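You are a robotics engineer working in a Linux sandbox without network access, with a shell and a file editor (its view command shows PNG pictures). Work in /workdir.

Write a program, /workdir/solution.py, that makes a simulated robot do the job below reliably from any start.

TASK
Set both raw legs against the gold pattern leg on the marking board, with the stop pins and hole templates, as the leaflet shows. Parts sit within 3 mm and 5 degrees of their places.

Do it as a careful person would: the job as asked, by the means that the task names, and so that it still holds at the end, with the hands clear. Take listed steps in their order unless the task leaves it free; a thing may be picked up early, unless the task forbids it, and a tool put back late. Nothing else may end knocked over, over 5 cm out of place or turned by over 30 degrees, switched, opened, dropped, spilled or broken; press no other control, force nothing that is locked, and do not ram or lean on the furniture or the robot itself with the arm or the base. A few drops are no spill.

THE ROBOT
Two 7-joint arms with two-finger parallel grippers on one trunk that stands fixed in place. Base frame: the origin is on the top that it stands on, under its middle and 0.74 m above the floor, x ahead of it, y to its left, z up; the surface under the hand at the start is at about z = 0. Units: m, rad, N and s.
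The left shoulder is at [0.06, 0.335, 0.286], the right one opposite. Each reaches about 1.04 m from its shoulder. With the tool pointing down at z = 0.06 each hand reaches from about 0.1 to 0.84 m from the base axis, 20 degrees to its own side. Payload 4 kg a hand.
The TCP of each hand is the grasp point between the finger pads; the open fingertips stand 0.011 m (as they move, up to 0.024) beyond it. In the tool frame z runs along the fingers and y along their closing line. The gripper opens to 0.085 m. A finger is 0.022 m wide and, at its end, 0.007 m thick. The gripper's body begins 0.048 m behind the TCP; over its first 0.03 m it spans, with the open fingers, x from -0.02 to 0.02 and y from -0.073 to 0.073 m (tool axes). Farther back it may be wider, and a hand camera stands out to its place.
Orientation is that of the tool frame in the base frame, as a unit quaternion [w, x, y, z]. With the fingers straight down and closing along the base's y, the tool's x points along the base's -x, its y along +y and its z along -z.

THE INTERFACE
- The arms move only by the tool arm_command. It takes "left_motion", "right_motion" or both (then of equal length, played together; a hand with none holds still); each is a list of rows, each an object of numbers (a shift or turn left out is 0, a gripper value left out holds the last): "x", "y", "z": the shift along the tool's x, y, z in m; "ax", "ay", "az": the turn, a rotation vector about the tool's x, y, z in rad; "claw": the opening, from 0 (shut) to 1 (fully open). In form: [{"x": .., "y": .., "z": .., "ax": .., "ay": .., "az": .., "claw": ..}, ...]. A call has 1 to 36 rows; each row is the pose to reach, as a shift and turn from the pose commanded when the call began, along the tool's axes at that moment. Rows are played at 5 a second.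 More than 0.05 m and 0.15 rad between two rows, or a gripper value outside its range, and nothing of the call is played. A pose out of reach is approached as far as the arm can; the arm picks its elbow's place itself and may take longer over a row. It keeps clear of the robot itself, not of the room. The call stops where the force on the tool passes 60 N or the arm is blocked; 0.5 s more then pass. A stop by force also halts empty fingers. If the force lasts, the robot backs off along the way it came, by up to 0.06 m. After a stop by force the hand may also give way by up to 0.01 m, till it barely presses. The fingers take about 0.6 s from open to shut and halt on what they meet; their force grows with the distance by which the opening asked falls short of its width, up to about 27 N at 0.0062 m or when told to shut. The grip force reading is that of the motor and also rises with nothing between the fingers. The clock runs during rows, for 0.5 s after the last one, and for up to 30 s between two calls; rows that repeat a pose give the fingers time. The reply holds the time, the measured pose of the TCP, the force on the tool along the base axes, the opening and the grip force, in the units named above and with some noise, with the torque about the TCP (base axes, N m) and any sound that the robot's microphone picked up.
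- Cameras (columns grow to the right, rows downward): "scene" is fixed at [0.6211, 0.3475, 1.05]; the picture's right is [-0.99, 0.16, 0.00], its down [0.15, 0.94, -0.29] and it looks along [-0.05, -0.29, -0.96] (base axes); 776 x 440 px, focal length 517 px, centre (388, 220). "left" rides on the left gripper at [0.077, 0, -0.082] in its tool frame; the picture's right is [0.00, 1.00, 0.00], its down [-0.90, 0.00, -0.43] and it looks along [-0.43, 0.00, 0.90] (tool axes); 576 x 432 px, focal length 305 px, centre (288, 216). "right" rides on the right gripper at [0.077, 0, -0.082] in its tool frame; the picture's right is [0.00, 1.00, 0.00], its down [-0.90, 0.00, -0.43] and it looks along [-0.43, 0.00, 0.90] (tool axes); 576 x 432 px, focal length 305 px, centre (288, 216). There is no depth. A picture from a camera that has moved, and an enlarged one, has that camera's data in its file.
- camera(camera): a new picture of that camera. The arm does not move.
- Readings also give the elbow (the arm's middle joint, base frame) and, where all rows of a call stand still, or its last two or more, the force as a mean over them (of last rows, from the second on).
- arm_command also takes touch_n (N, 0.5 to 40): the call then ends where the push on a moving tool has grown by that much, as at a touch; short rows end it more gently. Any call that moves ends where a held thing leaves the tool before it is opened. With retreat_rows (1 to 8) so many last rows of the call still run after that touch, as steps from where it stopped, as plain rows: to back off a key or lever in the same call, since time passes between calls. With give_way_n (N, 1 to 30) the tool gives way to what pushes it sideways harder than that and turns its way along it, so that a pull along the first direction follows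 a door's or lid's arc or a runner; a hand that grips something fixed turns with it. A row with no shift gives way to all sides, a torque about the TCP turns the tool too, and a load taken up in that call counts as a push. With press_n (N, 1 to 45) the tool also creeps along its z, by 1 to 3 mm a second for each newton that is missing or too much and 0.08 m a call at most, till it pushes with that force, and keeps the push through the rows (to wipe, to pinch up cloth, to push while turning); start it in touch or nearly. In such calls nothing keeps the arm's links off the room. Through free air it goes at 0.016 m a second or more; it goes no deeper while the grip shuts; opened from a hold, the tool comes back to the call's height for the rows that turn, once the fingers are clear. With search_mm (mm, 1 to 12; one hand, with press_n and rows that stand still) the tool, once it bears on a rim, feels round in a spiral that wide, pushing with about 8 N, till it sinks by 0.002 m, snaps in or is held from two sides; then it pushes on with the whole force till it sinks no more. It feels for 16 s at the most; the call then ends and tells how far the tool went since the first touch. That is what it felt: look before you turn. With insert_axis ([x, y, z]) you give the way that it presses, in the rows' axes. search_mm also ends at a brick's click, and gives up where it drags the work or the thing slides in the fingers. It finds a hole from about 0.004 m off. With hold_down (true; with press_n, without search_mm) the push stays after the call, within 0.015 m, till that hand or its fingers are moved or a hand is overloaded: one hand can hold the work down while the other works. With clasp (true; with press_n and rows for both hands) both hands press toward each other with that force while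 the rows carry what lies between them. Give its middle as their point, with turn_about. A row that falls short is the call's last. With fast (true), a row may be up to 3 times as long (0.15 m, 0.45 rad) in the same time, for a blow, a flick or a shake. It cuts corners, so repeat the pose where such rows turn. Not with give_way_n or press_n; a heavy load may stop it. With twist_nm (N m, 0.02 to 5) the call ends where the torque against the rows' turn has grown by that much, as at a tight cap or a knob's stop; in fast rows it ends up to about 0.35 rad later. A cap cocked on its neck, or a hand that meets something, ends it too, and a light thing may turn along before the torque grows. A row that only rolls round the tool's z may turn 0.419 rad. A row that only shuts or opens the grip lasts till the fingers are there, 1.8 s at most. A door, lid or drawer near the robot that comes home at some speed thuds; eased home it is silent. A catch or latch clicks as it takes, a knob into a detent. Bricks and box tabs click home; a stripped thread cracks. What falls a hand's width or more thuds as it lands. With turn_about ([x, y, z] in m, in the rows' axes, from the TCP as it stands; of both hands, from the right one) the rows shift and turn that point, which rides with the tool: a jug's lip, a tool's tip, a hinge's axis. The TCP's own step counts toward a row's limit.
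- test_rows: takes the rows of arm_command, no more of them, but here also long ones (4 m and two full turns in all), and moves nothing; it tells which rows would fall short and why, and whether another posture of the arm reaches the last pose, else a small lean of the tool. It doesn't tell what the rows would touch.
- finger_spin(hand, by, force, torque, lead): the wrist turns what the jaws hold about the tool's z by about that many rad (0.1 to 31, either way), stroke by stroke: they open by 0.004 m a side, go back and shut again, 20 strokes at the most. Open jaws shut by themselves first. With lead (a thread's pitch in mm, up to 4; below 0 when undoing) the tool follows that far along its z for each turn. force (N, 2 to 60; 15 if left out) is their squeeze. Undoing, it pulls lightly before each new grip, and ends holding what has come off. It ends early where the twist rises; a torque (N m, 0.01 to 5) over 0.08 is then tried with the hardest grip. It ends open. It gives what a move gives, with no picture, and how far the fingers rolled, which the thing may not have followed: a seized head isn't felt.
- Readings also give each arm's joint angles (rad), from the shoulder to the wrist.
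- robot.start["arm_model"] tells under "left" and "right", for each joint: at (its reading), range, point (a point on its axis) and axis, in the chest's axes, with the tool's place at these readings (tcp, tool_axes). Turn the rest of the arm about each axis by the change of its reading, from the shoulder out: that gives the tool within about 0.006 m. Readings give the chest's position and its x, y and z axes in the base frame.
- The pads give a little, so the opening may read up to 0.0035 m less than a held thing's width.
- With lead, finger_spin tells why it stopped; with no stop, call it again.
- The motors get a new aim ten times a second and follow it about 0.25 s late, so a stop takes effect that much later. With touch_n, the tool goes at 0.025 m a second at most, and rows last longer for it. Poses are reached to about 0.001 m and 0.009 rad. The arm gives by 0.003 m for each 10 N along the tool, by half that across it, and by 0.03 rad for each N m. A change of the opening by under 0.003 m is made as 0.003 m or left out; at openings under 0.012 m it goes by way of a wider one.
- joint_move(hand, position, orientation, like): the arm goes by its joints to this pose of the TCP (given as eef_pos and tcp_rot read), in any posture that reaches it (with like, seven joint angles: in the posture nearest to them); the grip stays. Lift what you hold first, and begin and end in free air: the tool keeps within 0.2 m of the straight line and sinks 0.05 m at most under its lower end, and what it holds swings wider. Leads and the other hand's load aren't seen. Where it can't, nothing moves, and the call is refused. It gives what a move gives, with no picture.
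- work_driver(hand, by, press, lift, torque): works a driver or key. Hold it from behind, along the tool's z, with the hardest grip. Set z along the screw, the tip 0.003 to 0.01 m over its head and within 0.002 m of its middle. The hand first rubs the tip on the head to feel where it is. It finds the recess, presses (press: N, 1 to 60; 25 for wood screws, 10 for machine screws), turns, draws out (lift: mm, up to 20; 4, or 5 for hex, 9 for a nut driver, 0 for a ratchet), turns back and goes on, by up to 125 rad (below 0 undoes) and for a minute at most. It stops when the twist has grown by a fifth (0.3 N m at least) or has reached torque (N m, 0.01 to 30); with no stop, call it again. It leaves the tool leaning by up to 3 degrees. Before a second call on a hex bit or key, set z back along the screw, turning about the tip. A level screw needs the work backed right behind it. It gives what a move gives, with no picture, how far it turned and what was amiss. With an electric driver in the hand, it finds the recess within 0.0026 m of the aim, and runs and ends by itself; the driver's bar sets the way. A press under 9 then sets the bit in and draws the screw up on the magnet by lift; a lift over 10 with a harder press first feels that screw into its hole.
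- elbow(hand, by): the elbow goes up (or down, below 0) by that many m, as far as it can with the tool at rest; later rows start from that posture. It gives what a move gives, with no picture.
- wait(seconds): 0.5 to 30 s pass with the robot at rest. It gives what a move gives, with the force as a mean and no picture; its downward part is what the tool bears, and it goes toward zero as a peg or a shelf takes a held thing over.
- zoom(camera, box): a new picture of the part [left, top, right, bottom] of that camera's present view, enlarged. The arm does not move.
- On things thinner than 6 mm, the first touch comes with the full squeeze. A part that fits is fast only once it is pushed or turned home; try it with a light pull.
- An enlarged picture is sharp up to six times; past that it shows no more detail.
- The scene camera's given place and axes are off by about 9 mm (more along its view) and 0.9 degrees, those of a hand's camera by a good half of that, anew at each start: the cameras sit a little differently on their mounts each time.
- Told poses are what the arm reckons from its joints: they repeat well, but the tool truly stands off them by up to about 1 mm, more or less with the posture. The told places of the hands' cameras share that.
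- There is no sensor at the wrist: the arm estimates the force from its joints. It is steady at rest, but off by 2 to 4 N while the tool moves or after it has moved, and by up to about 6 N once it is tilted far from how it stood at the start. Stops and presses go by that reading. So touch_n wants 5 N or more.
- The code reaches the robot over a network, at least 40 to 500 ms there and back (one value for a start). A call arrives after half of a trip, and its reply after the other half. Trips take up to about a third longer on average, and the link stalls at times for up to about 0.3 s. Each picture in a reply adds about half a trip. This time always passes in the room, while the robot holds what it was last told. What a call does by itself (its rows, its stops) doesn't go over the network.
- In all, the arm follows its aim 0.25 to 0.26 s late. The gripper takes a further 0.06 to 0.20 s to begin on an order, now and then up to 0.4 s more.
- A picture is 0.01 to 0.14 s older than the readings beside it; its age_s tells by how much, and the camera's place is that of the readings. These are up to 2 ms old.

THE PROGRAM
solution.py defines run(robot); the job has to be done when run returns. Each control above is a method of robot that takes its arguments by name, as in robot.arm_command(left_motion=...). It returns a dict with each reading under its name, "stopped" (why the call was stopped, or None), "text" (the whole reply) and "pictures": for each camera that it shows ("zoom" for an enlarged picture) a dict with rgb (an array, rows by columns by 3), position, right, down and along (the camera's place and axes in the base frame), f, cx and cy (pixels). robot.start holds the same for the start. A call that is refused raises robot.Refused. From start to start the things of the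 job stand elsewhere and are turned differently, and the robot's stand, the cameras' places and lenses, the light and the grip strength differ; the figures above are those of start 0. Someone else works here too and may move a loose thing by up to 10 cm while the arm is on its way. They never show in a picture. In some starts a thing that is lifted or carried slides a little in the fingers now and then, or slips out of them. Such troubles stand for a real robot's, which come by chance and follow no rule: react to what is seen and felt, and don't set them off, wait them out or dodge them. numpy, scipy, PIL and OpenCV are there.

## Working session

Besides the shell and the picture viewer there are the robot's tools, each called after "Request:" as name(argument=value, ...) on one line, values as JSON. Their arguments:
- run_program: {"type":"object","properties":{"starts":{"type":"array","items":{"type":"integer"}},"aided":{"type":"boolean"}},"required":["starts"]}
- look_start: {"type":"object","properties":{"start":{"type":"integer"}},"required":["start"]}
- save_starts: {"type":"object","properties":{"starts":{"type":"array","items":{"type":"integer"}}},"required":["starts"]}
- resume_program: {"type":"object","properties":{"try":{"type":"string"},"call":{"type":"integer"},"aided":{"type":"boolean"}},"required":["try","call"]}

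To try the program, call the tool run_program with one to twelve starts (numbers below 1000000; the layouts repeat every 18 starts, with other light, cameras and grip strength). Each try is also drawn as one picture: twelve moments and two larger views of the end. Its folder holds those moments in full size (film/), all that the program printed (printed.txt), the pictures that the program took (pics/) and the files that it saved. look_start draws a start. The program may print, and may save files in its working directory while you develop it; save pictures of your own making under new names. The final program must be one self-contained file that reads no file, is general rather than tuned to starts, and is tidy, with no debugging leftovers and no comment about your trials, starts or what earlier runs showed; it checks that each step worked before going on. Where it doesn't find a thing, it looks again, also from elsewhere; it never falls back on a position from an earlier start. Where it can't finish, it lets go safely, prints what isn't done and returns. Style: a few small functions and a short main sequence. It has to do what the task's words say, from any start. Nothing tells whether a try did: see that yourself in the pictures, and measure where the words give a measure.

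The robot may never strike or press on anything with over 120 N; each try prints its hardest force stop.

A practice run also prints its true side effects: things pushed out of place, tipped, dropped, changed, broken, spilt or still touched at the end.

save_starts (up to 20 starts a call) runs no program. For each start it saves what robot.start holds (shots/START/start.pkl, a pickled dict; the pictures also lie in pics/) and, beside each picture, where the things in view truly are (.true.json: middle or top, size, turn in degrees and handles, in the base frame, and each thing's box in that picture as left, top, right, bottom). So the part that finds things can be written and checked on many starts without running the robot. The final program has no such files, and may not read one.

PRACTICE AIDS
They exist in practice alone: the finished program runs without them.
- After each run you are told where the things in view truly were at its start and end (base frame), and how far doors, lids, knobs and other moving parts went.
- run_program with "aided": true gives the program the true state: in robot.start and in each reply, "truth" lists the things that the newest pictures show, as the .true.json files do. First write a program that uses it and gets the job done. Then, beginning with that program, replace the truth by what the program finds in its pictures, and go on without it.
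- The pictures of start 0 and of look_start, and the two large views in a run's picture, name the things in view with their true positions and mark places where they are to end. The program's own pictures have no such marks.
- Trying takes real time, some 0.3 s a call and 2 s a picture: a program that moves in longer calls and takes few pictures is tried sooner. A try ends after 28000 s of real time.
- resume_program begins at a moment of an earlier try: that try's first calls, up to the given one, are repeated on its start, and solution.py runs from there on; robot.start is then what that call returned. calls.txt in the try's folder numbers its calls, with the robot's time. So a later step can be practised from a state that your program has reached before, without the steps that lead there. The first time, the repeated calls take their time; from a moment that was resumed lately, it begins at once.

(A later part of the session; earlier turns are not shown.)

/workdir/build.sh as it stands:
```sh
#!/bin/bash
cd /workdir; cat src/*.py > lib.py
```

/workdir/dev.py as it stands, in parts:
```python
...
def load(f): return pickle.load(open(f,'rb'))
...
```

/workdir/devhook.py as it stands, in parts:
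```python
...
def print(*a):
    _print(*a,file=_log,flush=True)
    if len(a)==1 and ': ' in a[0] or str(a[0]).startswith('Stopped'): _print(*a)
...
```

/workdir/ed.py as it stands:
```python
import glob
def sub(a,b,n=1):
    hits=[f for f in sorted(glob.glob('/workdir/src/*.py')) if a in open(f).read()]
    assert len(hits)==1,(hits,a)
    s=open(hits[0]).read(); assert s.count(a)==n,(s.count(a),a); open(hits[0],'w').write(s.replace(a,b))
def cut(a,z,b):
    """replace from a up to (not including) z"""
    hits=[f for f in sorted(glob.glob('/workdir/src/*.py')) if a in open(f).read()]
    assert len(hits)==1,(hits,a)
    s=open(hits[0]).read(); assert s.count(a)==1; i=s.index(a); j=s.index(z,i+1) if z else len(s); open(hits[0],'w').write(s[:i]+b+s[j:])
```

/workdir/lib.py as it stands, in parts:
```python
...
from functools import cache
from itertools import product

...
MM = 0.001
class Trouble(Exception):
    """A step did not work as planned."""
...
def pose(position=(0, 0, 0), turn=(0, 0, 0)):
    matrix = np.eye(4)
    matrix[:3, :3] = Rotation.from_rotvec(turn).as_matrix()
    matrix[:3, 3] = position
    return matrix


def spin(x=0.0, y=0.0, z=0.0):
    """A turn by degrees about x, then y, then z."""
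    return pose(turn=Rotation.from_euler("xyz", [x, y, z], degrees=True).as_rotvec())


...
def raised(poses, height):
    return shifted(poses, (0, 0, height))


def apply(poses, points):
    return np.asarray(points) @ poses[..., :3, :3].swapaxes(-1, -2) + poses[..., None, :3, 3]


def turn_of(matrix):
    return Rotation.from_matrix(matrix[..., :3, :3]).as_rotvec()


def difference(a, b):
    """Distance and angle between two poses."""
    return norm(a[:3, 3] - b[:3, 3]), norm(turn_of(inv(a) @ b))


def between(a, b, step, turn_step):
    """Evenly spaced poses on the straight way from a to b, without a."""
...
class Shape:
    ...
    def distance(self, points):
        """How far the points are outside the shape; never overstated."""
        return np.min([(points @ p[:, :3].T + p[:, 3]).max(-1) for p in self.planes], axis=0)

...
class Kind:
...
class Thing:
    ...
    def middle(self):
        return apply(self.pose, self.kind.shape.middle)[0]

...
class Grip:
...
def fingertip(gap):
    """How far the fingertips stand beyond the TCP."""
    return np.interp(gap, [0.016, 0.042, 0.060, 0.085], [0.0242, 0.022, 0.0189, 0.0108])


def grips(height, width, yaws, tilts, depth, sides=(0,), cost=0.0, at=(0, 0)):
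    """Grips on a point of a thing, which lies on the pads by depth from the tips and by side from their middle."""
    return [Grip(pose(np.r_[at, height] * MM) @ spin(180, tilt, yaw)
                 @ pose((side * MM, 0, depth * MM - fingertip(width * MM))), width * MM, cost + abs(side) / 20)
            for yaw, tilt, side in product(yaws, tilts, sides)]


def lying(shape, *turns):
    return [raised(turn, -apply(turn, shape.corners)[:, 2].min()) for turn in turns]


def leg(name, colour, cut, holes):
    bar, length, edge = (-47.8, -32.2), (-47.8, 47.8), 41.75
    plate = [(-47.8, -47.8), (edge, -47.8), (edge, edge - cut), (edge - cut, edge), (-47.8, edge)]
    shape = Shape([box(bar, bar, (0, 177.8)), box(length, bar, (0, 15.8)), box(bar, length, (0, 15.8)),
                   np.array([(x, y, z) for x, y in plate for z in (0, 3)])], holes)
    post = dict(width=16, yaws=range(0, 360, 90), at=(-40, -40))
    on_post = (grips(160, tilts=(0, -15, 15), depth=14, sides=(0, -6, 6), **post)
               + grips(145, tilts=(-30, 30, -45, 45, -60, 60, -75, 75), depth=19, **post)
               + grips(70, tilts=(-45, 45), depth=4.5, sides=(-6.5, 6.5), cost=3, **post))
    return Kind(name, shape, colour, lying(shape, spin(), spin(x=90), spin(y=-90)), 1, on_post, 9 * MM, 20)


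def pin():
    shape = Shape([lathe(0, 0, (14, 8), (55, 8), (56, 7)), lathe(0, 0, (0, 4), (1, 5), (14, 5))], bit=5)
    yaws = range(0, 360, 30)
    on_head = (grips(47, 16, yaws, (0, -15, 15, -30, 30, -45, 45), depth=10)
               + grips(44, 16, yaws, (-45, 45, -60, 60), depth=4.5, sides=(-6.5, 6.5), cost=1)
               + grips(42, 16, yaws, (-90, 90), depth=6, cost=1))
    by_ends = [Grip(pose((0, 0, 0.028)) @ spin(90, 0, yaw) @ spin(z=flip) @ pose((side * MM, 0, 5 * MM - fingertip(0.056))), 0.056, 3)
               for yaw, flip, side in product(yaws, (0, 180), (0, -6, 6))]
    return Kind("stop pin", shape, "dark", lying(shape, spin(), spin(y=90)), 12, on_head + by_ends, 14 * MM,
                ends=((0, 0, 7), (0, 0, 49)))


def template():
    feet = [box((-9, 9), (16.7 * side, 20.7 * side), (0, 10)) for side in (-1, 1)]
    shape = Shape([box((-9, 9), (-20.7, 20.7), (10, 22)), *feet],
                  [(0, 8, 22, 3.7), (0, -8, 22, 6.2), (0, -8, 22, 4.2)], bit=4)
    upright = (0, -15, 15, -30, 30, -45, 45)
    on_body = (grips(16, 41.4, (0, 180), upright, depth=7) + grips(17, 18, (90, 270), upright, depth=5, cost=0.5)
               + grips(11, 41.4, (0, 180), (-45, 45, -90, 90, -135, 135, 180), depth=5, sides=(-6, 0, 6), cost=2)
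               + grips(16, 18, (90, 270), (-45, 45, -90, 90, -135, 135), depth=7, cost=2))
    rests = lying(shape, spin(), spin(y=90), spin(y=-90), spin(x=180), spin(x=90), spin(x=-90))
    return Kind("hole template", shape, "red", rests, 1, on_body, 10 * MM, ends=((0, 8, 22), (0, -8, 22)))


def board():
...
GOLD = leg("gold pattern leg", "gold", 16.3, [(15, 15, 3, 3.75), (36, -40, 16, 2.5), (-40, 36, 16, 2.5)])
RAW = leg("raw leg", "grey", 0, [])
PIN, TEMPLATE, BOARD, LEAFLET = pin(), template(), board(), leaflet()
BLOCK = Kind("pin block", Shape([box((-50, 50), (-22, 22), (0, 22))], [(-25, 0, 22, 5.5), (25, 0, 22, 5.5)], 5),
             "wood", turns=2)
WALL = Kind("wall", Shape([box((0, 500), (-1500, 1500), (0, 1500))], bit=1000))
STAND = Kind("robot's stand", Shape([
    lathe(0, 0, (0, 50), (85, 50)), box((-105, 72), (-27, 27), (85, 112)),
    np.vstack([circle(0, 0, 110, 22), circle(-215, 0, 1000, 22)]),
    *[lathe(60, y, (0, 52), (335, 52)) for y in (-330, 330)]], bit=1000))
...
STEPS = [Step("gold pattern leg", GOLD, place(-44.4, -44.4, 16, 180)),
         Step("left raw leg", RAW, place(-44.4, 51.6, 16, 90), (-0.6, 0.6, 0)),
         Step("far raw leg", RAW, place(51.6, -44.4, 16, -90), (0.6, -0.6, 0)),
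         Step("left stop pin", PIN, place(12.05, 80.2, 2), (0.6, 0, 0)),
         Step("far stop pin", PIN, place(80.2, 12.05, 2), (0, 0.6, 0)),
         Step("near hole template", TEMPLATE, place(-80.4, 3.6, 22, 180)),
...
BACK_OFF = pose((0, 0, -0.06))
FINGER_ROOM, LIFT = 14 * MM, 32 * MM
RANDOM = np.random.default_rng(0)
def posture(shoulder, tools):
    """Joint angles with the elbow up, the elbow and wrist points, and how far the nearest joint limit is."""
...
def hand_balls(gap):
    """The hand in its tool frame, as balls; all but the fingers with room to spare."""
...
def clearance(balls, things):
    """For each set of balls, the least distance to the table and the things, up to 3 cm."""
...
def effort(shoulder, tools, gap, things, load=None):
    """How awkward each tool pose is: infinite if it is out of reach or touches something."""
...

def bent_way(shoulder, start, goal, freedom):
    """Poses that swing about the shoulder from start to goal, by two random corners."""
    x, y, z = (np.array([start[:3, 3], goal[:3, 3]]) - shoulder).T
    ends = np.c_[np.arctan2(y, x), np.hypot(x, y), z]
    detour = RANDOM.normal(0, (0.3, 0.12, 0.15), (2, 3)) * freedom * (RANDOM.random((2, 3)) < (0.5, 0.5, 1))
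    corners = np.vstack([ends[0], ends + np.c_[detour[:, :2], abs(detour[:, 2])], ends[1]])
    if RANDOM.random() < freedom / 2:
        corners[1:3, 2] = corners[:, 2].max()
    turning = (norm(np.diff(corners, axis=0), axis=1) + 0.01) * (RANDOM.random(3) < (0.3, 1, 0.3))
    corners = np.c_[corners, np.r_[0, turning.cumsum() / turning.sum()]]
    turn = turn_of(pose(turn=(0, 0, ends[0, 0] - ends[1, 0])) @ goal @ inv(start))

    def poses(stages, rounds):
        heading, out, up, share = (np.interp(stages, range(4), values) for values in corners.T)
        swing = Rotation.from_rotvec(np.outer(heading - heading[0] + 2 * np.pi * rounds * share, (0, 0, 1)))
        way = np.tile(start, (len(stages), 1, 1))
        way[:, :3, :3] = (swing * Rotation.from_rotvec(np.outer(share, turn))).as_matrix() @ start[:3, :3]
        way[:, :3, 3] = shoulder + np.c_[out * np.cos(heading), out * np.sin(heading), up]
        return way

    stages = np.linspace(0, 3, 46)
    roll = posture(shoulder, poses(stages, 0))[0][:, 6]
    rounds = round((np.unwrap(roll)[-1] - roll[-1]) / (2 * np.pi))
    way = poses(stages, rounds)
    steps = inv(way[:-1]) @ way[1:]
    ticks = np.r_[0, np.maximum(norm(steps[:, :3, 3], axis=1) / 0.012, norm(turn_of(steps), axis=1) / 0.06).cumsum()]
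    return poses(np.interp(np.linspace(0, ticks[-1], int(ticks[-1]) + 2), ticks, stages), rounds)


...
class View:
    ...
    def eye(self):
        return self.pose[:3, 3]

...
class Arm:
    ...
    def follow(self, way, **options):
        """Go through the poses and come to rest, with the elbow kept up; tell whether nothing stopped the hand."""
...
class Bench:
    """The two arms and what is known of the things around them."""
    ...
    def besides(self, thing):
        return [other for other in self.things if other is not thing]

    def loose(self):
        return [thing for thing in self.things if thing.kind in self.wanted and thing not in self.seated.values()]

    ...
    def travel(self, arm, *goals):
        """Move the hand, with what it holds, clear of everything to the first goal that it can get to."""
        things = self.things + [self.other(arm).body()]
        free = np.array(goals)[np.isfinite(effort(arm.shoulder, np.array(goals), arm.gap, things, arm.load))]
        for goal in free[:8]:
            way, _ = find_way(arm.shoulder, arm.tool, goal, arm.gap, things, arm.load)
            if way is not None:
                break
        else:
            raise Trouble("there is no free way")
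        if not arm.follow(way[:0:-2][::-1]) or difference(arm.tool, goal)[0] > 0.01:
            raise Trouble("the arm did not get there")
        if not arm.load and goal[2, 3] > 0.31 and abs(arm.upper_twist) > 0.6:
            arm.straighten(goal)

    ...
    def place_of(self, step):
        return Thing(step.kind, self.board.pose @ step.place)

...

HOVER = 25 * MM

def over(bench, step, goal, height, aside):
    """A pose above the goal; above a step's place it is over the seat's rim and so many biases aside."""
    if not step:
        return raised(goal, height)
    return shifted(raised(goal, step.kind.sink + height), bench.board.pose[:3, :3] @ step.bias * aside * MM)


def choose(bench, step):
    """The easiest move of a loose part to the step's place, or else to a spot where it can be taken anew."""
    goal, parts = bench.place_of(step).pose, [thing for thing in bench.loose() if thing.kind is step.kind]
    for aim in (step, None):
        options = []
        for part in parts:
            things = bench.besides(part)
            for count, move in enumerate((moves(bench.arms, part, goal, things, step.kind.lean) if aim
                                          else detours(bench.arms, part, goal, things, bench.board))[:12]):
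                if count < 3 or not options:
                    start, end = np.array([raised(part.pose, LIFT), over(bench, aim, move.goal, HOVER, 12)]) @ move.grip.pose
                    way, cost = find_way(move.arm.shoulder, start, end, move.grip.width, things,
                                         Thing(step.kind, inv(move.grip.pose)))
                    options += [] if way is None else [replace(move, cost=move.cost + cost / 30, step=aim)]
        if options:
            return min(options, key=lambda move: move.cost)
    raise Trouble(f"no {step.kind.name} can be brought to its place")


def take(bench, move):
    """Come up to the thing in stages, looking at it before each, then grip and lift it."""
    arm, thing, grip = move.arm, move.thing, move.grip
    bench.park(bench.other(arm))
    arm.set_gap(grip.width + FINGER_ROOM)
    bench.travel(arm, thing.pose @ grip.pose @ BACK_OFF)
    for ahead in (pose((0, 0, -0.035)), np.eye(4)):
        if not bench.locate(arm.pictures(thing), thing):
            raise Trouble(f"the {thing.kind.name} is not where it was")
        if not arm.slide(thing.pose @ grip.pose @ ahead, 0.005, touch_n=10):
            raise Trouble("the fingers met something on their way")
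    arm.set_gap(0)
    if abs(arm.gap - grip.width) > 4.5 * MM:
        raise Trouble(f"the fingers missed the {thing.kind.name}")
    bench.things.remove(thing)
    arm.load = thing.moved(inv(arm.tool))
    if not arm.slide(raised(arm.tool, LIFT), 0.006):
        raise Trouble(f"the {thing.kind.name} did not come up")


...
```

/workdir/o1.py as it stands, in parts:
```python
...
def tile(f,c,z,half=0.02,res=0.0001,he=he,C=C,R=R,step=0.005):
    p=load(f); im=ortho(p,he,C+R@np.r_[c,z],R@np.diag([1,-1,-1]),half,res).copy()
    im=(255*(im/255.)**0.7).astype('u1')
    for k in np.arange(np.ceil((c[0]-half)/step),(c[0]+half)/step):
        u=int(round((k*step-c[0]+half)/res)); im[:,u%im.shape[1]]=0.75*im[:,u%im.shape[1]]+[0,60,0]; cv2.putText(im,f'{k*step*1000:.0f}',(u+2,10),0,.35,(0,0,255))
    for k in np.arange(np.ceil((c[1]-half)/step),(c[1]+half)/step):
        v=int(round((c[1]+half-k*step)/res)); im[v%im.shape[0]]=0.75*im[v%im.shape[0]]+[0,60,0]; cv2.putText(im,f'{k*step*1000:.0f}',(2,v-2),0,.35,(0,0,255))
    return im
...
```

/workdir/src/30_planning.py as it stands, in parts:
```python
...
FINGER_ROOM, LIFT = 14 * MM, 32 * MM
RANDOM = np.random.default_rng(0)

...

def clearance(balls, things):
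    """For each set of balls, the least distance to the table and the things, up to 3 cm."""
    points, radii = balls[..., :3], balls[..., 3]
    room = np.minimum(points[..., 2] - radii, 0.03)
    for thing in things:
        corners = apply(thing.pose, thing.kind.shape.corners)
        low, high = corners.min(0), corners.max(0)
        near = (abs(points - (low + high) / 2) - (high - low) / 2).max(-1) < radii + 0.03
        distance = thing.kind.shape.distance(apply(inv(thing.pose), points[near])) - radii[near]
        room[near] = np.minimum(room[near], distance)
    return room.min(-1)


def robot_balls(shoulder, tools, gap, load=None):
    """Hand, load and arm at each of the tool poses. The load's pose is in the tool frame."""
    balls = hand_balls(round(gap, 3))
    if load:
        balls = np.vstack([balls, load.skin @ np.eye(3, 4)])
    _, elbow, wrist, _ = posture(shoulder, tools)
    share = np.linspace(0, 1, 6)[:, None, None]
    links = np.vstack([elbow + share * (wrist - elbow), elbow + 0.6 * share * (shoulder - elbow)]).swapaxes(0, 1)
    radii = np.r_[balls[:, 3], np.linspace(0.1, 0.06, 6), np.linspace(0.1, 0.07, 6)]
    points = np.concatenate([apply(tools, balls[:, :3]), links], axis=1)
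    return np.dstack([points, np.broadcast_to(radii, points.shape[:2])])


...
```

```bash
cd /workdir && cp -r src src_ctx3 && cat > e1.py <<'EOF'
from ed import *
cut('def grips(height','def lying(','''def grips(point, width, yaws, tilts, depth, sides=(0,), cost=0.0):
    """Grips on a point of a thing, which lies on the pads by depth from the tips and by side from their middle."""
    return [Grip(pose(np.array(point) * MM) @ spin(180, tilt, yaw)
                 @ pose((side * MM, 0, depth * MM - fingertip(width * MM))), width * MM, cost + abs(side) / 20)
            for yaw, tilt, side in product(yaws, tilts, sides)]


def low_grips(point, yaws, cost):
    """Grips across a 16 mm rod that leave the fingers clear of what the rod lies on."""
    return [grip for tilt in np.radians([30, 45, 60, 75, 90]) for grip in grips(
        point, 16, yaws, np.degrees([tilt, -tilt]), (6.4 - 11 * np.cos(tilt)) / np.sin(tilt), cost=cost)]


''')
cut('    post = dict(width=16','    return Kind(name, shape, colour','''    yaws = range(0, 360, 90)
    on_post = (grips((-40, -40, 160), 16, yaws, (0, -15, 15), 14, sides=(0, -6, 6))
               + grips((-40, -40, 145), 16, yaws, (-30, 30, -45, 45, -60, 60, -75, 75), 19)
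               + low_grips((-40, -40, 60), yaws, 3) + low_grips((-40, -40, 90), yaws, 6))
''')
cut('    yaws = range(0, 360, 30)\n    on_head','def template(','''    on_head = grips((0, 0, 47), 16, [0], (0, -15, 15, -30, 30, -45, 45), 10) + low_grips((0, 0, 44), [0], 1)
    by_ends = [Grip(pose((0, 0, 0.028)) @ spin(90) @ spin(z=flip) @ pose((side * MM, 0, 5 * MM - fingertip(0.056))), 0.056, 3)
               for flip, side in product((0, 180), (0, -6, 6))]
    return Kind("stop pin", shape, "dark", lying(shape, spin(), spin(y=90)), 24, on_head + by_ends, 14 * MM,
                ends=((0, 0, 7), (0, 0, 49)))


''')
cut('    upright = (0, -15','    rests = lying(shape, spin(), spin(y=90)','''    upright, around = range(-45, 46, 15), range(-180, 180, 15)
    on_body = (grips((0, 0, 16), 41.4, (0, 180), upright, 7) + grips((0, 0, 17), 18, (90, 270), upright, 5, cost=0.5)
               + grips((0, 0, 11), 41.4, (0, 180), around, -1, cost=2) + grips((0, 0, 11), 41.4, (0, 180), around, -5, cost=4)
               + grips((0, 0, 16), 18, (90, 270), around, 3, cost=2))
''')
cut('def bent_way(',None,'''def bent_way(shoulder, start, goal, bends):
    """Poses that swing about the shoulder from start to goal. The bends shift two corners and share out the turn."""
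    x, y, z = (np.array([start[:3, 3], goal[:3, 3]]) - shoulder).T
    ends = np.c_[np.arctan2(y, x), np.hypot(x, y), z]
    corners = np.vstack([ends[0], ends + bends[:2] * (0.3, 0.12, 0.12), ends[1]])
    corners[:, 2] = corners[:, 2].clip(z.min())
    turning = (norm(np.diff(corners, axis=0), axis=1) + 0.03) * np.exp(2 * bends[2])
    corners = np.c_[corners, np.r_[0, turning.cumsum() / turning.sum()]]
    turn = turn_of(pose(turn=(0, 0, ends[0, 0] - ends[1, 0])) @ goal @ inv(start))

    def poses(stages, rounds):
        heading, out, up, share = (np.interp(stages, range(4), values) for values in corners.T)
        swing = Rotation.from_rotvec(np.outer(heading - heading[0] + 2 * np.pi * rounds * share, (0, 0, 1)))
        way = np.tile(start, (len(stages), 1, 1))
        way[:, :3, :3] = (swing * Rotation.from_rotvec(np.outer(share, turn))).as_matrix() @ start[:3, :3]
        way[:, :3, 3] = shoulder + np.c_[out * np.cos(heading), out * np.sin(heading), up]
        return way

    stages = np.linspace(0, 3, 46)
    roll = posture(shoulder, poses(stages, 0))[0][:, 6]
    rounds = round((np.unwrap(roll)[-1] - roll[-1]) / (2 * np.pi))
    way = poses(stages, rounds)
    steps = inv(way[:-1]) @ way[1:]
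    ticks = np.r_[0, np.maximum(norm(steps[:, :3, 3], axis=1) / 0.012, norm(turn_of(steps), axis=1) / 0.06).cumsum()]
    return poses(np.interp(np.linspace(0, ticks[-1], int(ticks[-1]) + 2), ticks, stages), rounds)


def harm(way, load, things):
    """For each pose of the way, how bad a fall of the load would be: by its height and by what is under it."""
    height = apply(way, load.skin)[..., 2].min(1)
    ground = apply(way, load.middle) * (1, 1, 0) @ np.eye(3, 4) + (0, 0, 0.06, 0.03)
    return 15 * height + 30 * (0.03 - clearance(ground, things))


def find_way(shoulder, start, goal, gap, things, load=None):
    """The easiest way that a random search finds, or None, and its cost."""
    best, least, bends = None, np.inf, np.zeros((3, 3))
    cramped = np.isinf(effort(shoulder, start[None], gap, things, load)[0])
    for count in range(300):
        if best is not None and count > 80 and not load:
            break
        change = RANDOM.normal(size=(3, 3)) * (RANDOM.random((3, 3)) < 0.6)
        trial = change * min(count / 60, 1.3) if best is None or count % 2 else bends + 0.25 * change
        if count % 4 == 1:
            trial[:2, 2] = abs(trial[0, 2]) + np.maximum(0, np.array([1, -1]) * (goal - start)[2, 3] / 0.12)
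        way = bent_way(shoulder, start, goal, trial)
        cost = 0.3 * len(way) + (harm(way, load, things).sum() if load else 0)
        if cost + 0.4 * len(way) > least or np.isinf(effort(shoulder, way[6::6], gap, things, load)).any():
            continue
        costs = effort(shoulder, way, gap, things, load)
        if cramped:
            costs[:4] = costs[:4].clip(0, 8)
        cost += (costs + 5 * costs**2).sum()
        if cost < least:
            best, least, bends = way, cost, trial
    return best, least


@dataclass
class Move:
    """One way to take a thing and set it down at a goal."""
    arm: "Arm"
    thing: Thing
    grip: Grip                      # in the frame of the thing as it lies
    goal: np.ndarray
    cost: float
    step: Step = None               # the step whose place the goal is, if any


def same_turns(kind):
    return np.array([spin(z=360 * k / kind.turns) for k in range(kind.turns)])


def grip_costs(arm, kind, at, things, lean=90):
    """For each of its like turns and each grip, how awkward it is to come to or leave a thing at that pose."""
    tools = at @ same_turns(kind)[:, None] @ np.array([grip.pose for grip in kind.grips])
    widths, down = np.array([grip.width for grip in kind.grips]), -tools[..., 2, 2]
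    costs = np.where((abs(tools[..., 2, 1]) < 0.4) & (down > np.cos(np.radians(lean))),
                     3 * (1 - down) + 4 * abs(tools[..., 2, 1]), np.inf)
    with_it = things + [Thing(kind, at)]
    for width in set(widths):
        for step, lift, gap, around in [(np.eye(4), 0, width + FINGER_ROOM, with_it), (np.eye(4), 0, width, things),
                                        (np.eye(4), LIFT, width, things), (BACK_OFF, 0, width + FINGER_ROOM, with_it)]:
            left = (widths == width) & np.isfinite(costs)
            if left.any():
                costs[left] += effort(arm.shoulder, raised(tools[left] @ step, lift), gap, around) / 2
    return costs


def free_spots(kind, things, board, count):
    """Random poses in which a thing of that kind could lie on the table with room around it."""
    found = []
    while len(found) < count:
        rest = kind.rests[max(RANDOM.integers(-1, len(kind.rests)), 0)]
        spot = board.pose @ pose(RANDOM.uniform((-0.3, -0.42, 0), (0.16, 0.42, 0))) @ spin(z=RANDOM.uniform(0, 360)) @ rest
        if clearance(apply(spot, kind.shape.skin) * (1, 1, 0) @ np.eye(3, 4) + (0, 0, 0.05, 0.02), things) > 0.025:
            found.append(spot)
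    return found


def moves(arms, thing, goal, things, spots):
    """The easiest moves of the thing: to the goal, or to one of the spots to take it anew from there."""
    kind, turns, places = thing.kind, same_turns(thing.kind), [goal, *spots]
    own = np.array([grip.cost for grip in kind.grips])
    taking = np.array([grip_costs(arm, kind, thing.pose, things) for arm in arms]) + own
    if np.isinf(taking).all():
        return
    setting = np.array([[grip_costs(arm, kind, at, things, kind.lean if at is goal else 90) for arm in arms]
                        for at in places])
    easiest, onward = setting.min(2), np.r_[0, np.full(len(spots), np.inf)]
    for _ in range(3):
        onward[1:] = 10 + (easiest[1:] + own + (easiest + onward[:, None, None]).min(0)).min((1, 2))
    onward += [6 * (difference(thing.pose, at)[0] + difference(at, goal)[0]) for at in places]
    total = taking[:, :, None] + setting[:, :, None] + onward[:, None, None, None, None]
    for index in np.argsort(total, axis=None)[:np.isfinite(total).sum()]:
        at, arm, taken, put, grip = index = np.unravel_index(index, total.shape)
        grip = replace(kind.grips[grip], pose=turns[taken] @ kind.grips[grip].pose)
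        yield Move(arms[arm], thing, grip, places[at] @ turns[put] @ turns[taken].T, total[index]), at == 0
''')
EOF
python3 e1.py; ./build.sh; python3 -c "
from lib import *
for k in (RAW,PIN,TEMPLATE): print(k.name,len(k.grips),len(k.shape.skin))
print(len(hand_balls(0.03)))"
```

```text
raw leg 148 140
stop pin 23 63
hole template 172 100
105
```

```bash
cd /workdir && cat > e2.py <<'EOF'
from ed import *
cut('def moves(arms',None,'''def moves(arms, thing, goal, things, spots):
    """The easiest moves of the thing to the goal; or, with spots, to one of those from which it can get there."""
    kind, turns, places = thing.kind, same_turns(thing.kind), np.array([goal, *spots])
    own = np.array([grip.cost for grip in kind.grips])
    taking = np.array([grip_costs(arm, kind, thing.pose, things) for arm in arms]) + own
    if np.isinf(taking).all():
        return
    setting = np.array([[grip_costs(arm, kind, at, things, 90 if count else kind.lean) for arm in arms]
                        for count, at in enumerate(places)])
    easiest, onward = setting.min(2), np.r_[0, np.full(len(spots), np.inf)]
    for _ in range(3 if spots else 0):
        onward[1:] = 10 + (easiest[1:] + own + (easiest + onward[:, None, None]).min(0)).min((1, 2))
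    onward += [6 * (difference(thing.pose, at)[0] + difference(at, goal)[0]) for at in places]
    onward[0] += np.inf if spots else 0
    goals = places[:, None, None] @ turns @ inv(turns)[:, None]
    turning = 0.2 * norm(turn_of((inv(thing.pose) @ goals).reshape(-1, 4, 4)), axis=1).reshape(goals.shape[:3])
    total = taking[:, :, None] + setting[:, :, None] + (turning + onward[:, None, None])[:, None, ..., None]
    while np.isfinite(total.min()):
        at, arm, taken, put, grip = best = np.unravel_index(total.argmin(), total.shape)
        yield Move(arms[arm], thing, replace(kind.grips[grip], pose=turns[taken] @ kind.grips[grip].pose),
                   goals[at, taken, put], total[best])
        total[at, arm] += 0.3
        total[at, arm, :, :, grip] += 0.5
        total[best] = np.inf
''')
cut('def choose(','def take(','''def choose(bench, step):
    """The easiest move of a loose part to the step's place, or else to a spot where it can be taken anew."""
    goal, options = bench.place_of(step).pose, []
    for aim, count in [(step, 0), (None, 60), (None, 200)]:
        for part in [thing for thing in bench.loose() if thing.kind is step.kind]:
            things = bench.besides(part)
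            spots = free_spots(step.kind, things, bench.board, count)
            for tried, move in zip(range(12), moves(bench.arms, part, goal, things, spots)):
                if tried > 2 and options:
                    break
                start, end = np.array([raised(part.pose, LIFT), over(bench, aim, move.goal, HOVER, 12)]) @ move.grip.pose
                way, cost = find_way(move.arm.shoulder, start, end, move.grip.width, things,
                                     Thing(step.kind, inv(move.grip.pose)))
                options += [] if way is None else [replace(move, cost=move.cost + cost / 30, step=aim)]
        if options:
            return min(options, key=lambda move: move.cost)
    raise Trouble(f"no {step.kind.name} can be brought to its place")


''')
sub('FINGER_ROOM, LIFT = 14 * MM, 32 * MM','FINGER_ROOM, LIFT = 12 * MM, 32 * MM')
sub('HOVER = 25 * MM','HOVER = 22 * MM')
EOF
python3 e2.py; ./build.sh
cat > tplan.py <<'EOF'
import time,sys
from lib import *
import lib,lay
KINDS={k.name:k for k in (GOLD,RAW,PIN,TEMPLATE,BLOCK,LEAFLET)}
def from_truth(t):
    k=KINDS[t['name']]; c=np.array(t['centre'])
    if k is LEAFLET: return Thing(k,pose(np.r_[c[:2],0])@spin(z=t['yaw']+90))
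    R=spin(z=t['yaw'])@spin(y=t['tilt']); 
    h={GOLD:.089,RAW:.089,PIN:.028,TEMPLATE:.011,BLOCK:.011}[k]
    return Thing(k,pose(c)@R@pose((0,0,-h)))
class A:
    def __init__(s,n,y): s.side=n; s.shoulder=np.array([.06,y,.286])
import pickle,cv2
BD={6:(.2924,-.1478),9:(.35,.011),11:(.283,-.24),15:(.344,-.243),0:(.556,.005),5:(.508,-.043)}
def board_of(s):
    if s in BD: return pose(np.r_[BD[s],0])@spin(z=-90 if s in(0,5) else 0)
    st=pickle.load(open(f'shots/{s}/start.pkl','rb')); p=st['pictures']['scene']
    im=np.log(p['rgb'].astype('f4')+8); a=im[...,0]-im[...,2]
    m=(cv2.GaussianBlur(a,(0,0),1)<-0.25).astype('u1'); n,l,stt,c=cv2.connectedComponentsWithStats(m); k=1+stt[1:,4].argmax()
    v,u=np.nonzero(l==k); d=np.outer((u-p['cx'])/p['f'],p['right'])+np.outer((v-p['cy'])/p['f'],p['down'])+p['along']
    X=p['position']+d*((0.016-p['position'][2])/d[:,2:]); lo,hi=np.percentile(X,[0.3,99.7],axis=0)
    return pose(np.r_[(lo+hi)[:2]/2,0])@spin(z=-90 if s in(0,5) else 0)
def bench_of(s):
    b=Bench.__new__(Bench); b.arms=[A('left',.33),A('right',-.33)]
    b.wanted={LEAFLET: 1, GOLD: 1, RAW: 2, BLOCK: 1, TEMPLATE: 2, PIN: 2}; b.seated={}
    b.board=Thing(BOARD,board_of(s))
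    b.things=[b.board,Thing(WALL,b.board.pose@pose((0.46 if s in (0,5) else 0.42,0,0))),Thing(STAND,np.eye(4))]+[from_truth(t) for t in lay.things(s)]
    return b
tl=lambda T:round(np.degrees(np.arccos(min(1,-T[2,2]))))
def do(b,st,say=print,limit=5):
    for k in range(limit):
        t=time.time()
        try: m=choose(b,st)
        except Trouble: say('   %-20s NONE t %.0f'%(st.name,time.time()-t)); return 0
        t=time.time()-t
        ld=Thing(st.kind,inv(m.grip.pose)); s,e=np.array([raised(m.thing.pose,LIFT),over(b,m.step,m.goal,HOVER,12)])@m.grip.pose
        way,c=find_way(m.arm.shoulder,s,e,m.grip.width,b.besides(m.thing),ld)
        say('   %-20s %s %-5s cost %.1f tilt %d/%d w%d'%(st.name,'direct' if m.step else 'detour',m.arm.side,m.cost,tl(m.thing.pose@m.grip.pose),tl(m.goal@m.grip.pose),m.grip.width*1000),'way',None if way is None else (len(way),int(1000*apply(way,ld.skin)[...,2].min(1).max()),int(c)),'t %.1f'%t)
        m.thing.pose=m.goal
        if m.step: b.seated[st]=m.thing; return k+1
    return 0
if __name__=='__main__':
  for s in map(int,sys.argv[1:]) if sys.argv[1:] else range(18):
    b=bench_of(s); print('== layout',s,b.board.pose[:2,3].round(3),flush=True)
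    for st in STEPS:
        if any(p.kind is st.kind for p in b.loose()): do(b,st)
EOF
export OMP_NUM_THREADS=1 OPENBLAS_NUM_THREADS=1; (python3 tplan.py 0 5 7 9 > v/a.txt 2>&1 &  python3 tplan.py 12 6 15 16 > v/b.txt 2>&1; wait); cat v/a.txt v/b.txt
```

```text
Still running in the background as job /tmp/bash_jobs.1000/33c947a52385 (pid 3519).
```

```bash
cd /workdir && cat v/a.txt v/b.txt; ps aux | grep tplan | head
```

```text
== layout 0 [0.556 0.005]
   gold pattern leg     direct left  cost 5.1 tilt 15/15 w16 way (23, 52, 46) t 6.5
   left raw leg         NONE t 7
   far raw leg          NONE t 115
   left stop pin        direct right cost 5.9 tilt 0/0 w16 way (26, 45, 67) t 18.0
   far stop pin         direct right cost 12.5 tilt 15/15 w16 way (47, 215, 264) t 9.5
   near hole template   direct right cost 6.0 tilt 0/0 w41 way (25, 54, 44) t 18.4
   right hole template  direct right cost 16.0 tilt 15/15 w41 way (35, 129, 188) t 10.6
== layout 5 [ 0.508 -0.043]
   gold pattern leg     direct left  cost 5.8 tilt 15/15 w16 way (34, 48, 64) t 9.3
   left raw leg         detour left  cost 23.4 tilt 15/15 w16 way (17, 31, 36) t 20.9
   left raw leg         detour right cost 44.3 tilt 45/45 w16 way None t 51.9
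   left raw leg         direct right cost 10.6 tilt 0/0 w16 way (45, 96, 136) t 15.3
   far raw leg          detour left  cost 22.0 tilt 0/0 w16 way (8, 32, 21) t 16.0
   far raw leg          detour left  cost 22.7 tilt 15/15 w16 way (26, 31, 36) t 20.2
   far raw leg          direct left  cost 12.9 tilt 0/0 w16 way (42, 98, 144) t 8.5
   left stop pin        direct right cost 6.0 tilt 15/15 w16 way (23, 50, 64) t 17.0
   far stop pin         detour left  cost 16.9 tilt 15/15 w16 way (5, 32, 6) t 44.1
   far stop pin         detour left  cost 17.1 tilt 15/15 w16 way (4, 32, 5) t 45.8
   far stop pin         direct right cost 17.9 tilt 30/30 w16 way None t 16.2
   near hole template   direct left  cost 12.9 tilt 15/15 w41 way (50, 66, 126) t 20.6
   right hole template  direct left  cost 9.7 tilt 15/15 w41 way (44, 53, 114) t 14.9
== layout 7 [ 0.303 -0.028]
== layout 12 [0.351 0.016]
   gold pattern leg     direct right cost 4.1 tilt 0/0 w16 way (17, 51, 33) t 4.6
   left raw leg         direct left  cost 8.4 tilt 0/0 w16 way (49, 55, 90) t 10.8
   far raw leg          direct left  cost 10.5 tilt 0/0 w16 way (38, 47, 80) t 6.7
   left stop pin        direct left  cost 7.1 tilt 0/0 w16 way (30, 60, 89) t 21.1
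   far stop pin         direct left  cost 9.2 tilt 0/0 w16 way (41, 100, 119) t 11.1
   near hole template   direct right cost 9.3 tilt 0/0 w41 way (37, 70, 101) t 41.2
   right hole template  detour left  cost 33.7 tilt 45/45 w41 way (73, 54, 215) t 47.6
   right hole template  direct left  cost 10.5 tilt 0/0 w41 way (46, 121, 146) t 10.8
== layout 6 [ 0.292 -0.148]
   gold pattern leg     direct right cost 7.6 tilt 0/0 w16 way (49, 64, 107) t 11.0
   left raw leg         direct left  cost 6.6 tilt 0/0 w16 way (24, 56, 46) t 16.2
   far raw leg          direct left  cost 8.9 tilt 0/0 w16 way (39, 48, 72) t 10.8
   left stop pin        direct right cost 7.9 tilt 15/15 w16 way (35, 54, 87) t 18.6
   far stop pin         direct right cost 7.8 tilt 15/15 w16 way (32, 45, 88) t 7.3
   near hole template   detour left  cost 22.3 tilt 30/30 w18 way (33, 45, 54) t 27.4
   near hole template   direct left  cost 11.5 tilt 15/15 w41 way (71, 90, 180) t 19.2
   right hole template  direct right cost 9.1 tilt 0/0 w41 way (36, 64, 93) t 9.2
== layout 15 [ 0.344 -0.243]
agent     3549  0.0  0.0   3480   868 ?        R    02:46   0:00 grep tplan
```

```bash
cd /workdir && kill -- -$(cat /tmp/bash_jobs.1000/33c947a52385/pid); cat > e3.py <<'EOF'
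from ed import *
cut('def clearance(','def robot_balls(','''def clearance(balls, things):
    """For each set of balls, the least distance to the table and the things, up to 3 cm."""
    flat = balls.reshape(-1, 4)
    x, y, z, radii = np.float32(flat.T).copy()
    room, reach = np.minimum(z - radii, 0.03), radii + 0.03
    lows, highs = np.array([x, y, z]) - reach, np.array([x, y, z]) + reach
    for thing in things:
        corners = np.float32(apply(thing.pose, thing.kind.shape.corners))[..., None]
        near = np.flatnonzero(((lows < corners.max(0)) & (highs > corners.min(0))).all(0))
        distance = thing.kind.shape.distance(apply(inv(thing.pose), flat[near, :3])) - radii[near]
        room[near] = np.minimum(room[near], distance)
    return room.reshape(balls.shape[:-1]).min(-1)


''')
sub('''        return np.min([(points @ p[:, :3].T + p[:, 3]).max(-1) for p in self.planes], axis=0)''','''        points = np.float32(np.r_[points.T, np.ones((1, len(points)))])
        return np.min([(np.float32(planes) @ points).max(0) for planes in self.planes], axis=0)''')
cut('def bent_way(','@dataclass\nclass Move','''def lattice(shoulder, start, goal):
    """Tool poses by four whole numbers: swing about the shoulder, reach, height and turn. The start is at zero.

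    Returns the function that gives the poses, and the numbers of the goal."""
    x, y, z = (np.array([start[:3, 3], goal[:3, 3]]) - shoulder).T
    first, last = np.c_[np.arctan2(y, x), np.hypot(x, y), z, (0, 1)]
    turn = turn_of(pose(turn=(0, 0, first[0] - last[0])) @ goal @ inv(start))

    def poses(changes, rounds):
        heading, out, up, share = (first + changes).T
        swing = Rotation.from_rotvec(np.outer(changes[:, 0] + 2 * np.pi * rounds * share, (0, 0, 1)))
        tools = np.tile(start, (len(changes), 1, 1))
        tools[:, :3, :3] = (swing * Rotation.from_rotvec(np.outer(share, turn))).as_matrix() @ start[:3, :3]
        tools[:, :3, 3] = shoulder + np.c_[out * np.cos(heading), out * np.sin(heading), up]
        return tools

    roll = posture(shoulder, poses(np.linspace(0 * first, last - first, 40), 0))[0][:, 6]
    rounds = round((np.unwrap(roll)[-1] - roll[-1]) / (2 * np.pi))
    mesh = np.array([0.05, 0.022, 0.025, 0.22 / max(norm(turn + (0, 0, 2 * np.pi * rounds)), 0.22)])
    end = ((last - first) / mesh).round().astype(int)
    end[3] = max(end[3], 1)

    def nodes(numbers):
        share = np.where(end != 0, numbers / np.where(end, end, 1), numbers[:, 3:] / end[3]).clip(0, 1)
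        return poses(numbers * mesh + share * (last - first - end * mesh), rounds)

    return nodes, end


def harm(tools, load, things):
    """How bad a fall of the load would be from each tool pose: by its height and by what is under it."""
    height = apply(tools, load.skin)[..., 2].min(1)
    ground = apply(tools, load.middle) * (1, 1, 0) @ np.eye(3, 4) + (0, 0, 0.06, 0.03)
    return 15 * height + 30 * (0.03 - clearance(ground, things))


def find_way(shoulder, start, goal, gap, things, load=None):
    """An easy way through the lattice and its cost, by a search that takes the best nodes first; or None."""
    nodes, end = lattice(shoulder, start, goal)
    steps = np.array([step for step in product((-1, 0, 1), repeat=4) if 0 < norm(step) < 1.8])
    known, queue = {(0, 0, 0, 0): (0.0, None)}, [(0.0, (0, 0, 0, 0))]
    while queue and len(known) < 30000 and tuple(end) not in known:
        fresh = {}
        for _, node in [heappop(queue) for _ in range(min(len(queue), 1 + len(known) // 400))]:
            for near in map(tuple, (node + steps).tolist()):
                if near not in known and 0 <= near[3] <= end[3]:
                    fresh.setdefault(near, node)
        if not fresh:
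            continue
        numbers = np.array(list(fresh))
        tools = nodes(numbers)
        costs = effort(shoulder, tools, gap, things, load)
        costs = 0.3 + costs + 5 * costs**2 + (harm(tools, load, things) if load else 0)
        costs *= norm(numbers - list(fresh.values()), axis=1)
        for (node, before), cost, ahead in zip(fresh.items(), costs, norm(numbers - end, axis=1)):
            known[node] = (known[before][0] + cost, before)
            if np.isfinite(cost):
                heappush(queue, (known[node][0] + 1.8 * ahead, node))
    path = [tuple(end)]
    if np.isinf(known.get(path[0], [np.inf])[0]):
        return None, np.inf
    while known[path[-1]][1]:
        path.append(known[path[-1]][1])
    return nodes(np.array(path[::-1])), known[path[0]][0]


''')
sub('from itertools import product','from heapq import heappop, heappush\nfrom itertools import product')
sub('cost / 30','cost / 15')
EOF
python3 e3.py; ./build.sh; export OMP_NUM_THREADS=1 OPENBLAS_NUM_THREADS=1; timeout 500 python3 -u -m cProfile -o v/prof tplan.py 12 0; python3 -c "
import pstats; pstats.Stats('v/prof').sort_stats('tottime').print_stats(12)" | cut -c1-150 | tail -20
```

```text
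== layout 12 [0.351 0.016]
   gold pattern leg     direct right cost 4.5 tilt 0/0 w16 way (9, 46, 22) t 1.1
   left raw leg         direct left  cost 8.5 tilt 0/0 w16 way (13, 47, 46) t 2.3
   far raw leg          direct left  cost 11.1 tilt 0/0 w16 way (22, 47, 49) t 1.4
   left stop pin        direct left  cost 7.8 tilt 0/0 w16 way (14, 63, 57) t 16.7
   far stop pin         direct left  cost 9.2 tilt 0/0 w16 way (17, 63, 61) t 6.3
   near hole template   direct right cost 10.8 tilt 0/0 w41 way (23, 54, 72) t 15.4
   right hole template  detour left  cost 24.0 tilt 15/15 w41 way (20, 52, 51) t 5.0
   right hole template  direct right cost 8.3 tilt 0/0 w41 way (17, 54, 47) t 4.9
== layout 0 [0.556 0.005]
   gold pattern leg     direct left  cost 5.1 tilt 15/15 w16 way (10, 47, 23) t 1.2
   left raw leg         NONE t 5
   far raw leg          detour left  cost 26.4 tilt 45/45 w16 way (19, 76, 65) t 5.6
   far raw leg          direct right cost 6.6 tilt 0/0 w16 way (8, 46, 20) t 0.5
   left stop pin        direct right cost 5.5 tilt 0/0 w16 way (9, 38, 27) t 15.4
   far stop pin         direct right cost 10.8 tilt 15/15 w16 way (15, 138, 91) t 9.4
   near hole template   direct right cost 5.8 tilt 0/0 w41 way (9, 54, 18) t 6.4
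   right hole template  direct right cost 11.0 tilt 30/30 w41 way (15, 78, 70) t 5.1
         81377740 function calls (81362474 primitive calls) in 118.867 seconds

   Ordered by: internal time
   List reduced from 2336 to 12 due to restriction <12>

   ncalls  tottime  percall  cumtime  percall filename:lineno(function)
       70   12.745    0.182  108.521    1.550 /workdir/lib.py:421(find_way)
    56296   11.907    0.000   66.080    0.001 /workdir/lib.py:349(clearance)
  4761029   11.647    0.000   11.647    0.000 {method 'reduce' of 'numpy.ufunc' objects}
  1399295    9.550    0.000   10.282    0.000 /workdir/lib.py:50(apply)
   620686    9.098    0.000   27.838    0.000 /workdir/lib.py:127(distance)
    56601    4.605    0.000   16.119    0.000 /workdir/lib.py:302(posture)
    25557    3.137    0.000    5.018    0.000 /workdir/lib.py:393(poses)
  4476172    1.620    0.000    1.620    0.000 {built-in method numpy.array}
    28134    1.528    0.000   15.266    0.001 /workdir/lib.py:363(robot_balls)
```

```bash
cd /workdir && cat > e4.py <<'EOF'
from ed import *
sub('''        distance = thing.kind.shape.distance(apply(inv(thing.pose), flat[near, :3])) - radii[near]
        room[near] = np.minimum(room[near], distance)
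''','''        if len(near):
            distance = thing.kind.shape.distance(apply(inv(thing.pose), flat[near, :3])) - radii[near]
            room[near] = np.minimum(room[near], distance)
''')
sub('''        points = np.float32(np.r_[points.T, np.ones((1, len(points)))])
        return np.min([(np.float32(planes) @ points).max(0) for planes in self.planes], axis=0)''','''        return np.min([(p[:, :3] @ points.T + p[:, 3:]).max(0) for p in self.planes], axis=0)''')
sub("    return nodes, end\n","    return nodes, tuple(end.tolist())\n")
cut('def find_way(','@dataclass\nclass Move','''def cheapest_path(toll, end, banned):
    """The nodes from zero to the end, by A* search without the banned links, and what they cost."""
    best, queue = {(0, 0, 0, 0): (0.0, [])}, [(0.0, 0.0, (0, 0, 0, 0))]
    while queue and len(best) < 25000:
        _, spent, node = heappop(queue)
        if node == end:
            return best[end][1] + [end], spent
        path = best[node][1] + [node]
        for near in map(tuple, (node + LINKS).tolist()) if spent == best[node][0] else ():
            cost = spent + toll(near) * dist(node, near)
            if cost < best.get(near, [np.inf])[0] and (node, near) not in banned:
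                best[near] = cost, path
                heappush(queue, (cost + 1.8 * dist(near, end), cost, near))
    return [], np.inf


def find_way(shoulder, start, goal, gap, things, load=None):
    """Poses from start to goal that keep clear of the things, closer together where it is tight, and their cost."""
    nodes, end = lattice(shoulder, start, goal)
    tolls, banned = {}, set()

    def toll(node):
        if node not in tolls:
            block = np.add(node, 1) // 3 * 3 - (1, 1, 1, 0) + np.array(list(product(range(3), repeat=4))) - (0, 0, 0, 1)
            tools, inside = nodes(block), (block[:, 3] >= 0) & (block[:, 3] <= end[3])
            costs = np.full(len(block), np.inf)
            if inside.any():
                costs[inside] = effort(shoulder, tools[inside], gap, things, load)
            costs = 0.3 + costs + 5 * costs**2 + (harm(tools, load, things) if load else 0)
            tolls.update(zip(map(tuple, block.tolist()), costs.tolist()))
        return tolls[node]

    cramped = np.isinf(effort(shoulder, start[None], gap, things, load)[0])
    for _ in range(10):
        path, cost = cheapest_path(toll, end, banned) if np.isfinite(toll(end)) else ([], np.inf)
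        if not path:
            break
        stretches = [between(a, b, 0.008, 0.04) for a, b in pairwise(nodes(np.array(path)))]
        costs = [effort(shoulder, stretch, gap, things, load) for stretch in stretches]
        blocked = [link for link, one in list(zip(pairwise(path), costs))[int(cramped):] if np.isinf(one).any()]
        if not blocked:
            way = np.vstack(stretches)
            return way[(np.hstack(costs) > 0.6) | (np.arange(len(way))[::-1] % 3 == 0)], cost
        banned.update(blocked)
    return None, np.inf


''')
sub("block = np.add(node, 1) // 3 * 3 - (1, 1, 1, 0) + np.array(list(product(range(3), repeat=4))) - (0, 0, 0, 1)","block = np.add(node, 1) // 3 * 3 + AROUND")
sub('from itertools import product','from itertools import pairwise, product\nfrom math import dist')
sub('RANDOM = np.random.default_rng(0)','''AROUND = np.array(list(product((-1, 0, 1), repeat=4)))
LINKS = AROUND[abs(AROUND).sum(1) < 4]
RANDOM = np.random.default_rng(0)''')
sub("arm.follow(way[:0:-2][::-1])","arm.follow(way)")
EOF
python3 e4.py; ./build.sh; export OMP_NUM_THREADS=1 OPENBLAS_NUM_THREADS=1; timeout 500 python3 -u -m cProfile -o v/prof tplan.py 12 0; python3 -c "
import pstats; pstats.Stats('v/prof').sort_stats('tottime').print_stats(12)" | cut -c1-150 | tail -20
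```

```text
== layout 12 [0.351 0.016]
   gold pattern leg     direct right cost 4.5 tilt 0/0 w16 way (12, 46, 22) t 1.5
   left raw leg         direct left  cost 8.1 tilt 0/0 w16 way (26, 47, 39) t 11.6
   far raw leg          direct left  cost 11.1 tilt 0/0 w16 way (29, 47, 48) t 3.1
   left stop pin        direct left  cost 7.6 tilt 0/0 w16 way (20, 58, 54) t 69.1
   far stop pin         direct left  cost 9.0 tilt 0/0 w16 way (24, 63, 58) t 8.8
   near hole template   direct right cost 10.4 tilt 0/0 w41 way (27, 54, 67) t 89.6
   right hole template  detour left  cost 23.6 tilt 15/15 w41 way (37, 52, 46) t 23.5
   right hole template  direct right cost 8.0 tilt 0/0 w41 way (22, 54, 43) t 27.9
== layout 0 [0.556 0.005]
   gold pattern leg     direct left  cost 5.0 tilt 15/15 w16 way (12, 47, 21) t 0.8
   left raw leg         NONE t 3
   far raw leg          detour left  cost 28.4 tilt 45/45 w16 way (48, 54, 80) t 128.0
   far raw leg          direct right cost 7.3 tilt 0/0 w16 way (19, 47, 28) t 1.7
   left stop pin        direct right cost 5.4 tilt 0/0 w16 way (16, 38, 26) t 70.6
   far stop pin         direct right cost 10.7 tilt 15/15 w16 way (36, 132, 90) t 17.0
   near hole template   direct right cost 5.7 tilt 0/0 w41 way (15, 54, 18) t 18.7
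         81377740 function calls (81362474 primitive calls) in 118.867 seconds

   Ordered by: internal time
   List reduced from 2336 to 12 due to restriction <12>

   ncalls  tottime  percall  cumtime  percall filename:lineno(function)
       70   12.745    0.182  108.521    1.550 /workdir/lib.py:421(find_way)
    56296   11.907    0.000   66.080    0.001 /workdir/lib.py:349(clearance)
  4761029   11.647    0.000   11.647    0.000 {method 'reduce' of 'numpy.ufunc' objects}
  1399295    9.550    0.000   10.282    0.000 /workdir/lib.py:50(apply)
   620686    9.098    0.000   27.838    0.000 /workdir/lib.py:127(distance)
    56601    4.605    0.000   16.119    0.000 /workdir/lib.py:302(posture)
    25557    3.137    0.000    5.018    0.000 /workdir/lib.py:393(poses)
  4476172    1.620    0.000    1.620    0.000 {built-in method numpy.array}
    28134    1.528    0.000   15.266    0.001 /workdir/lib.py:363(robot_balls)
```

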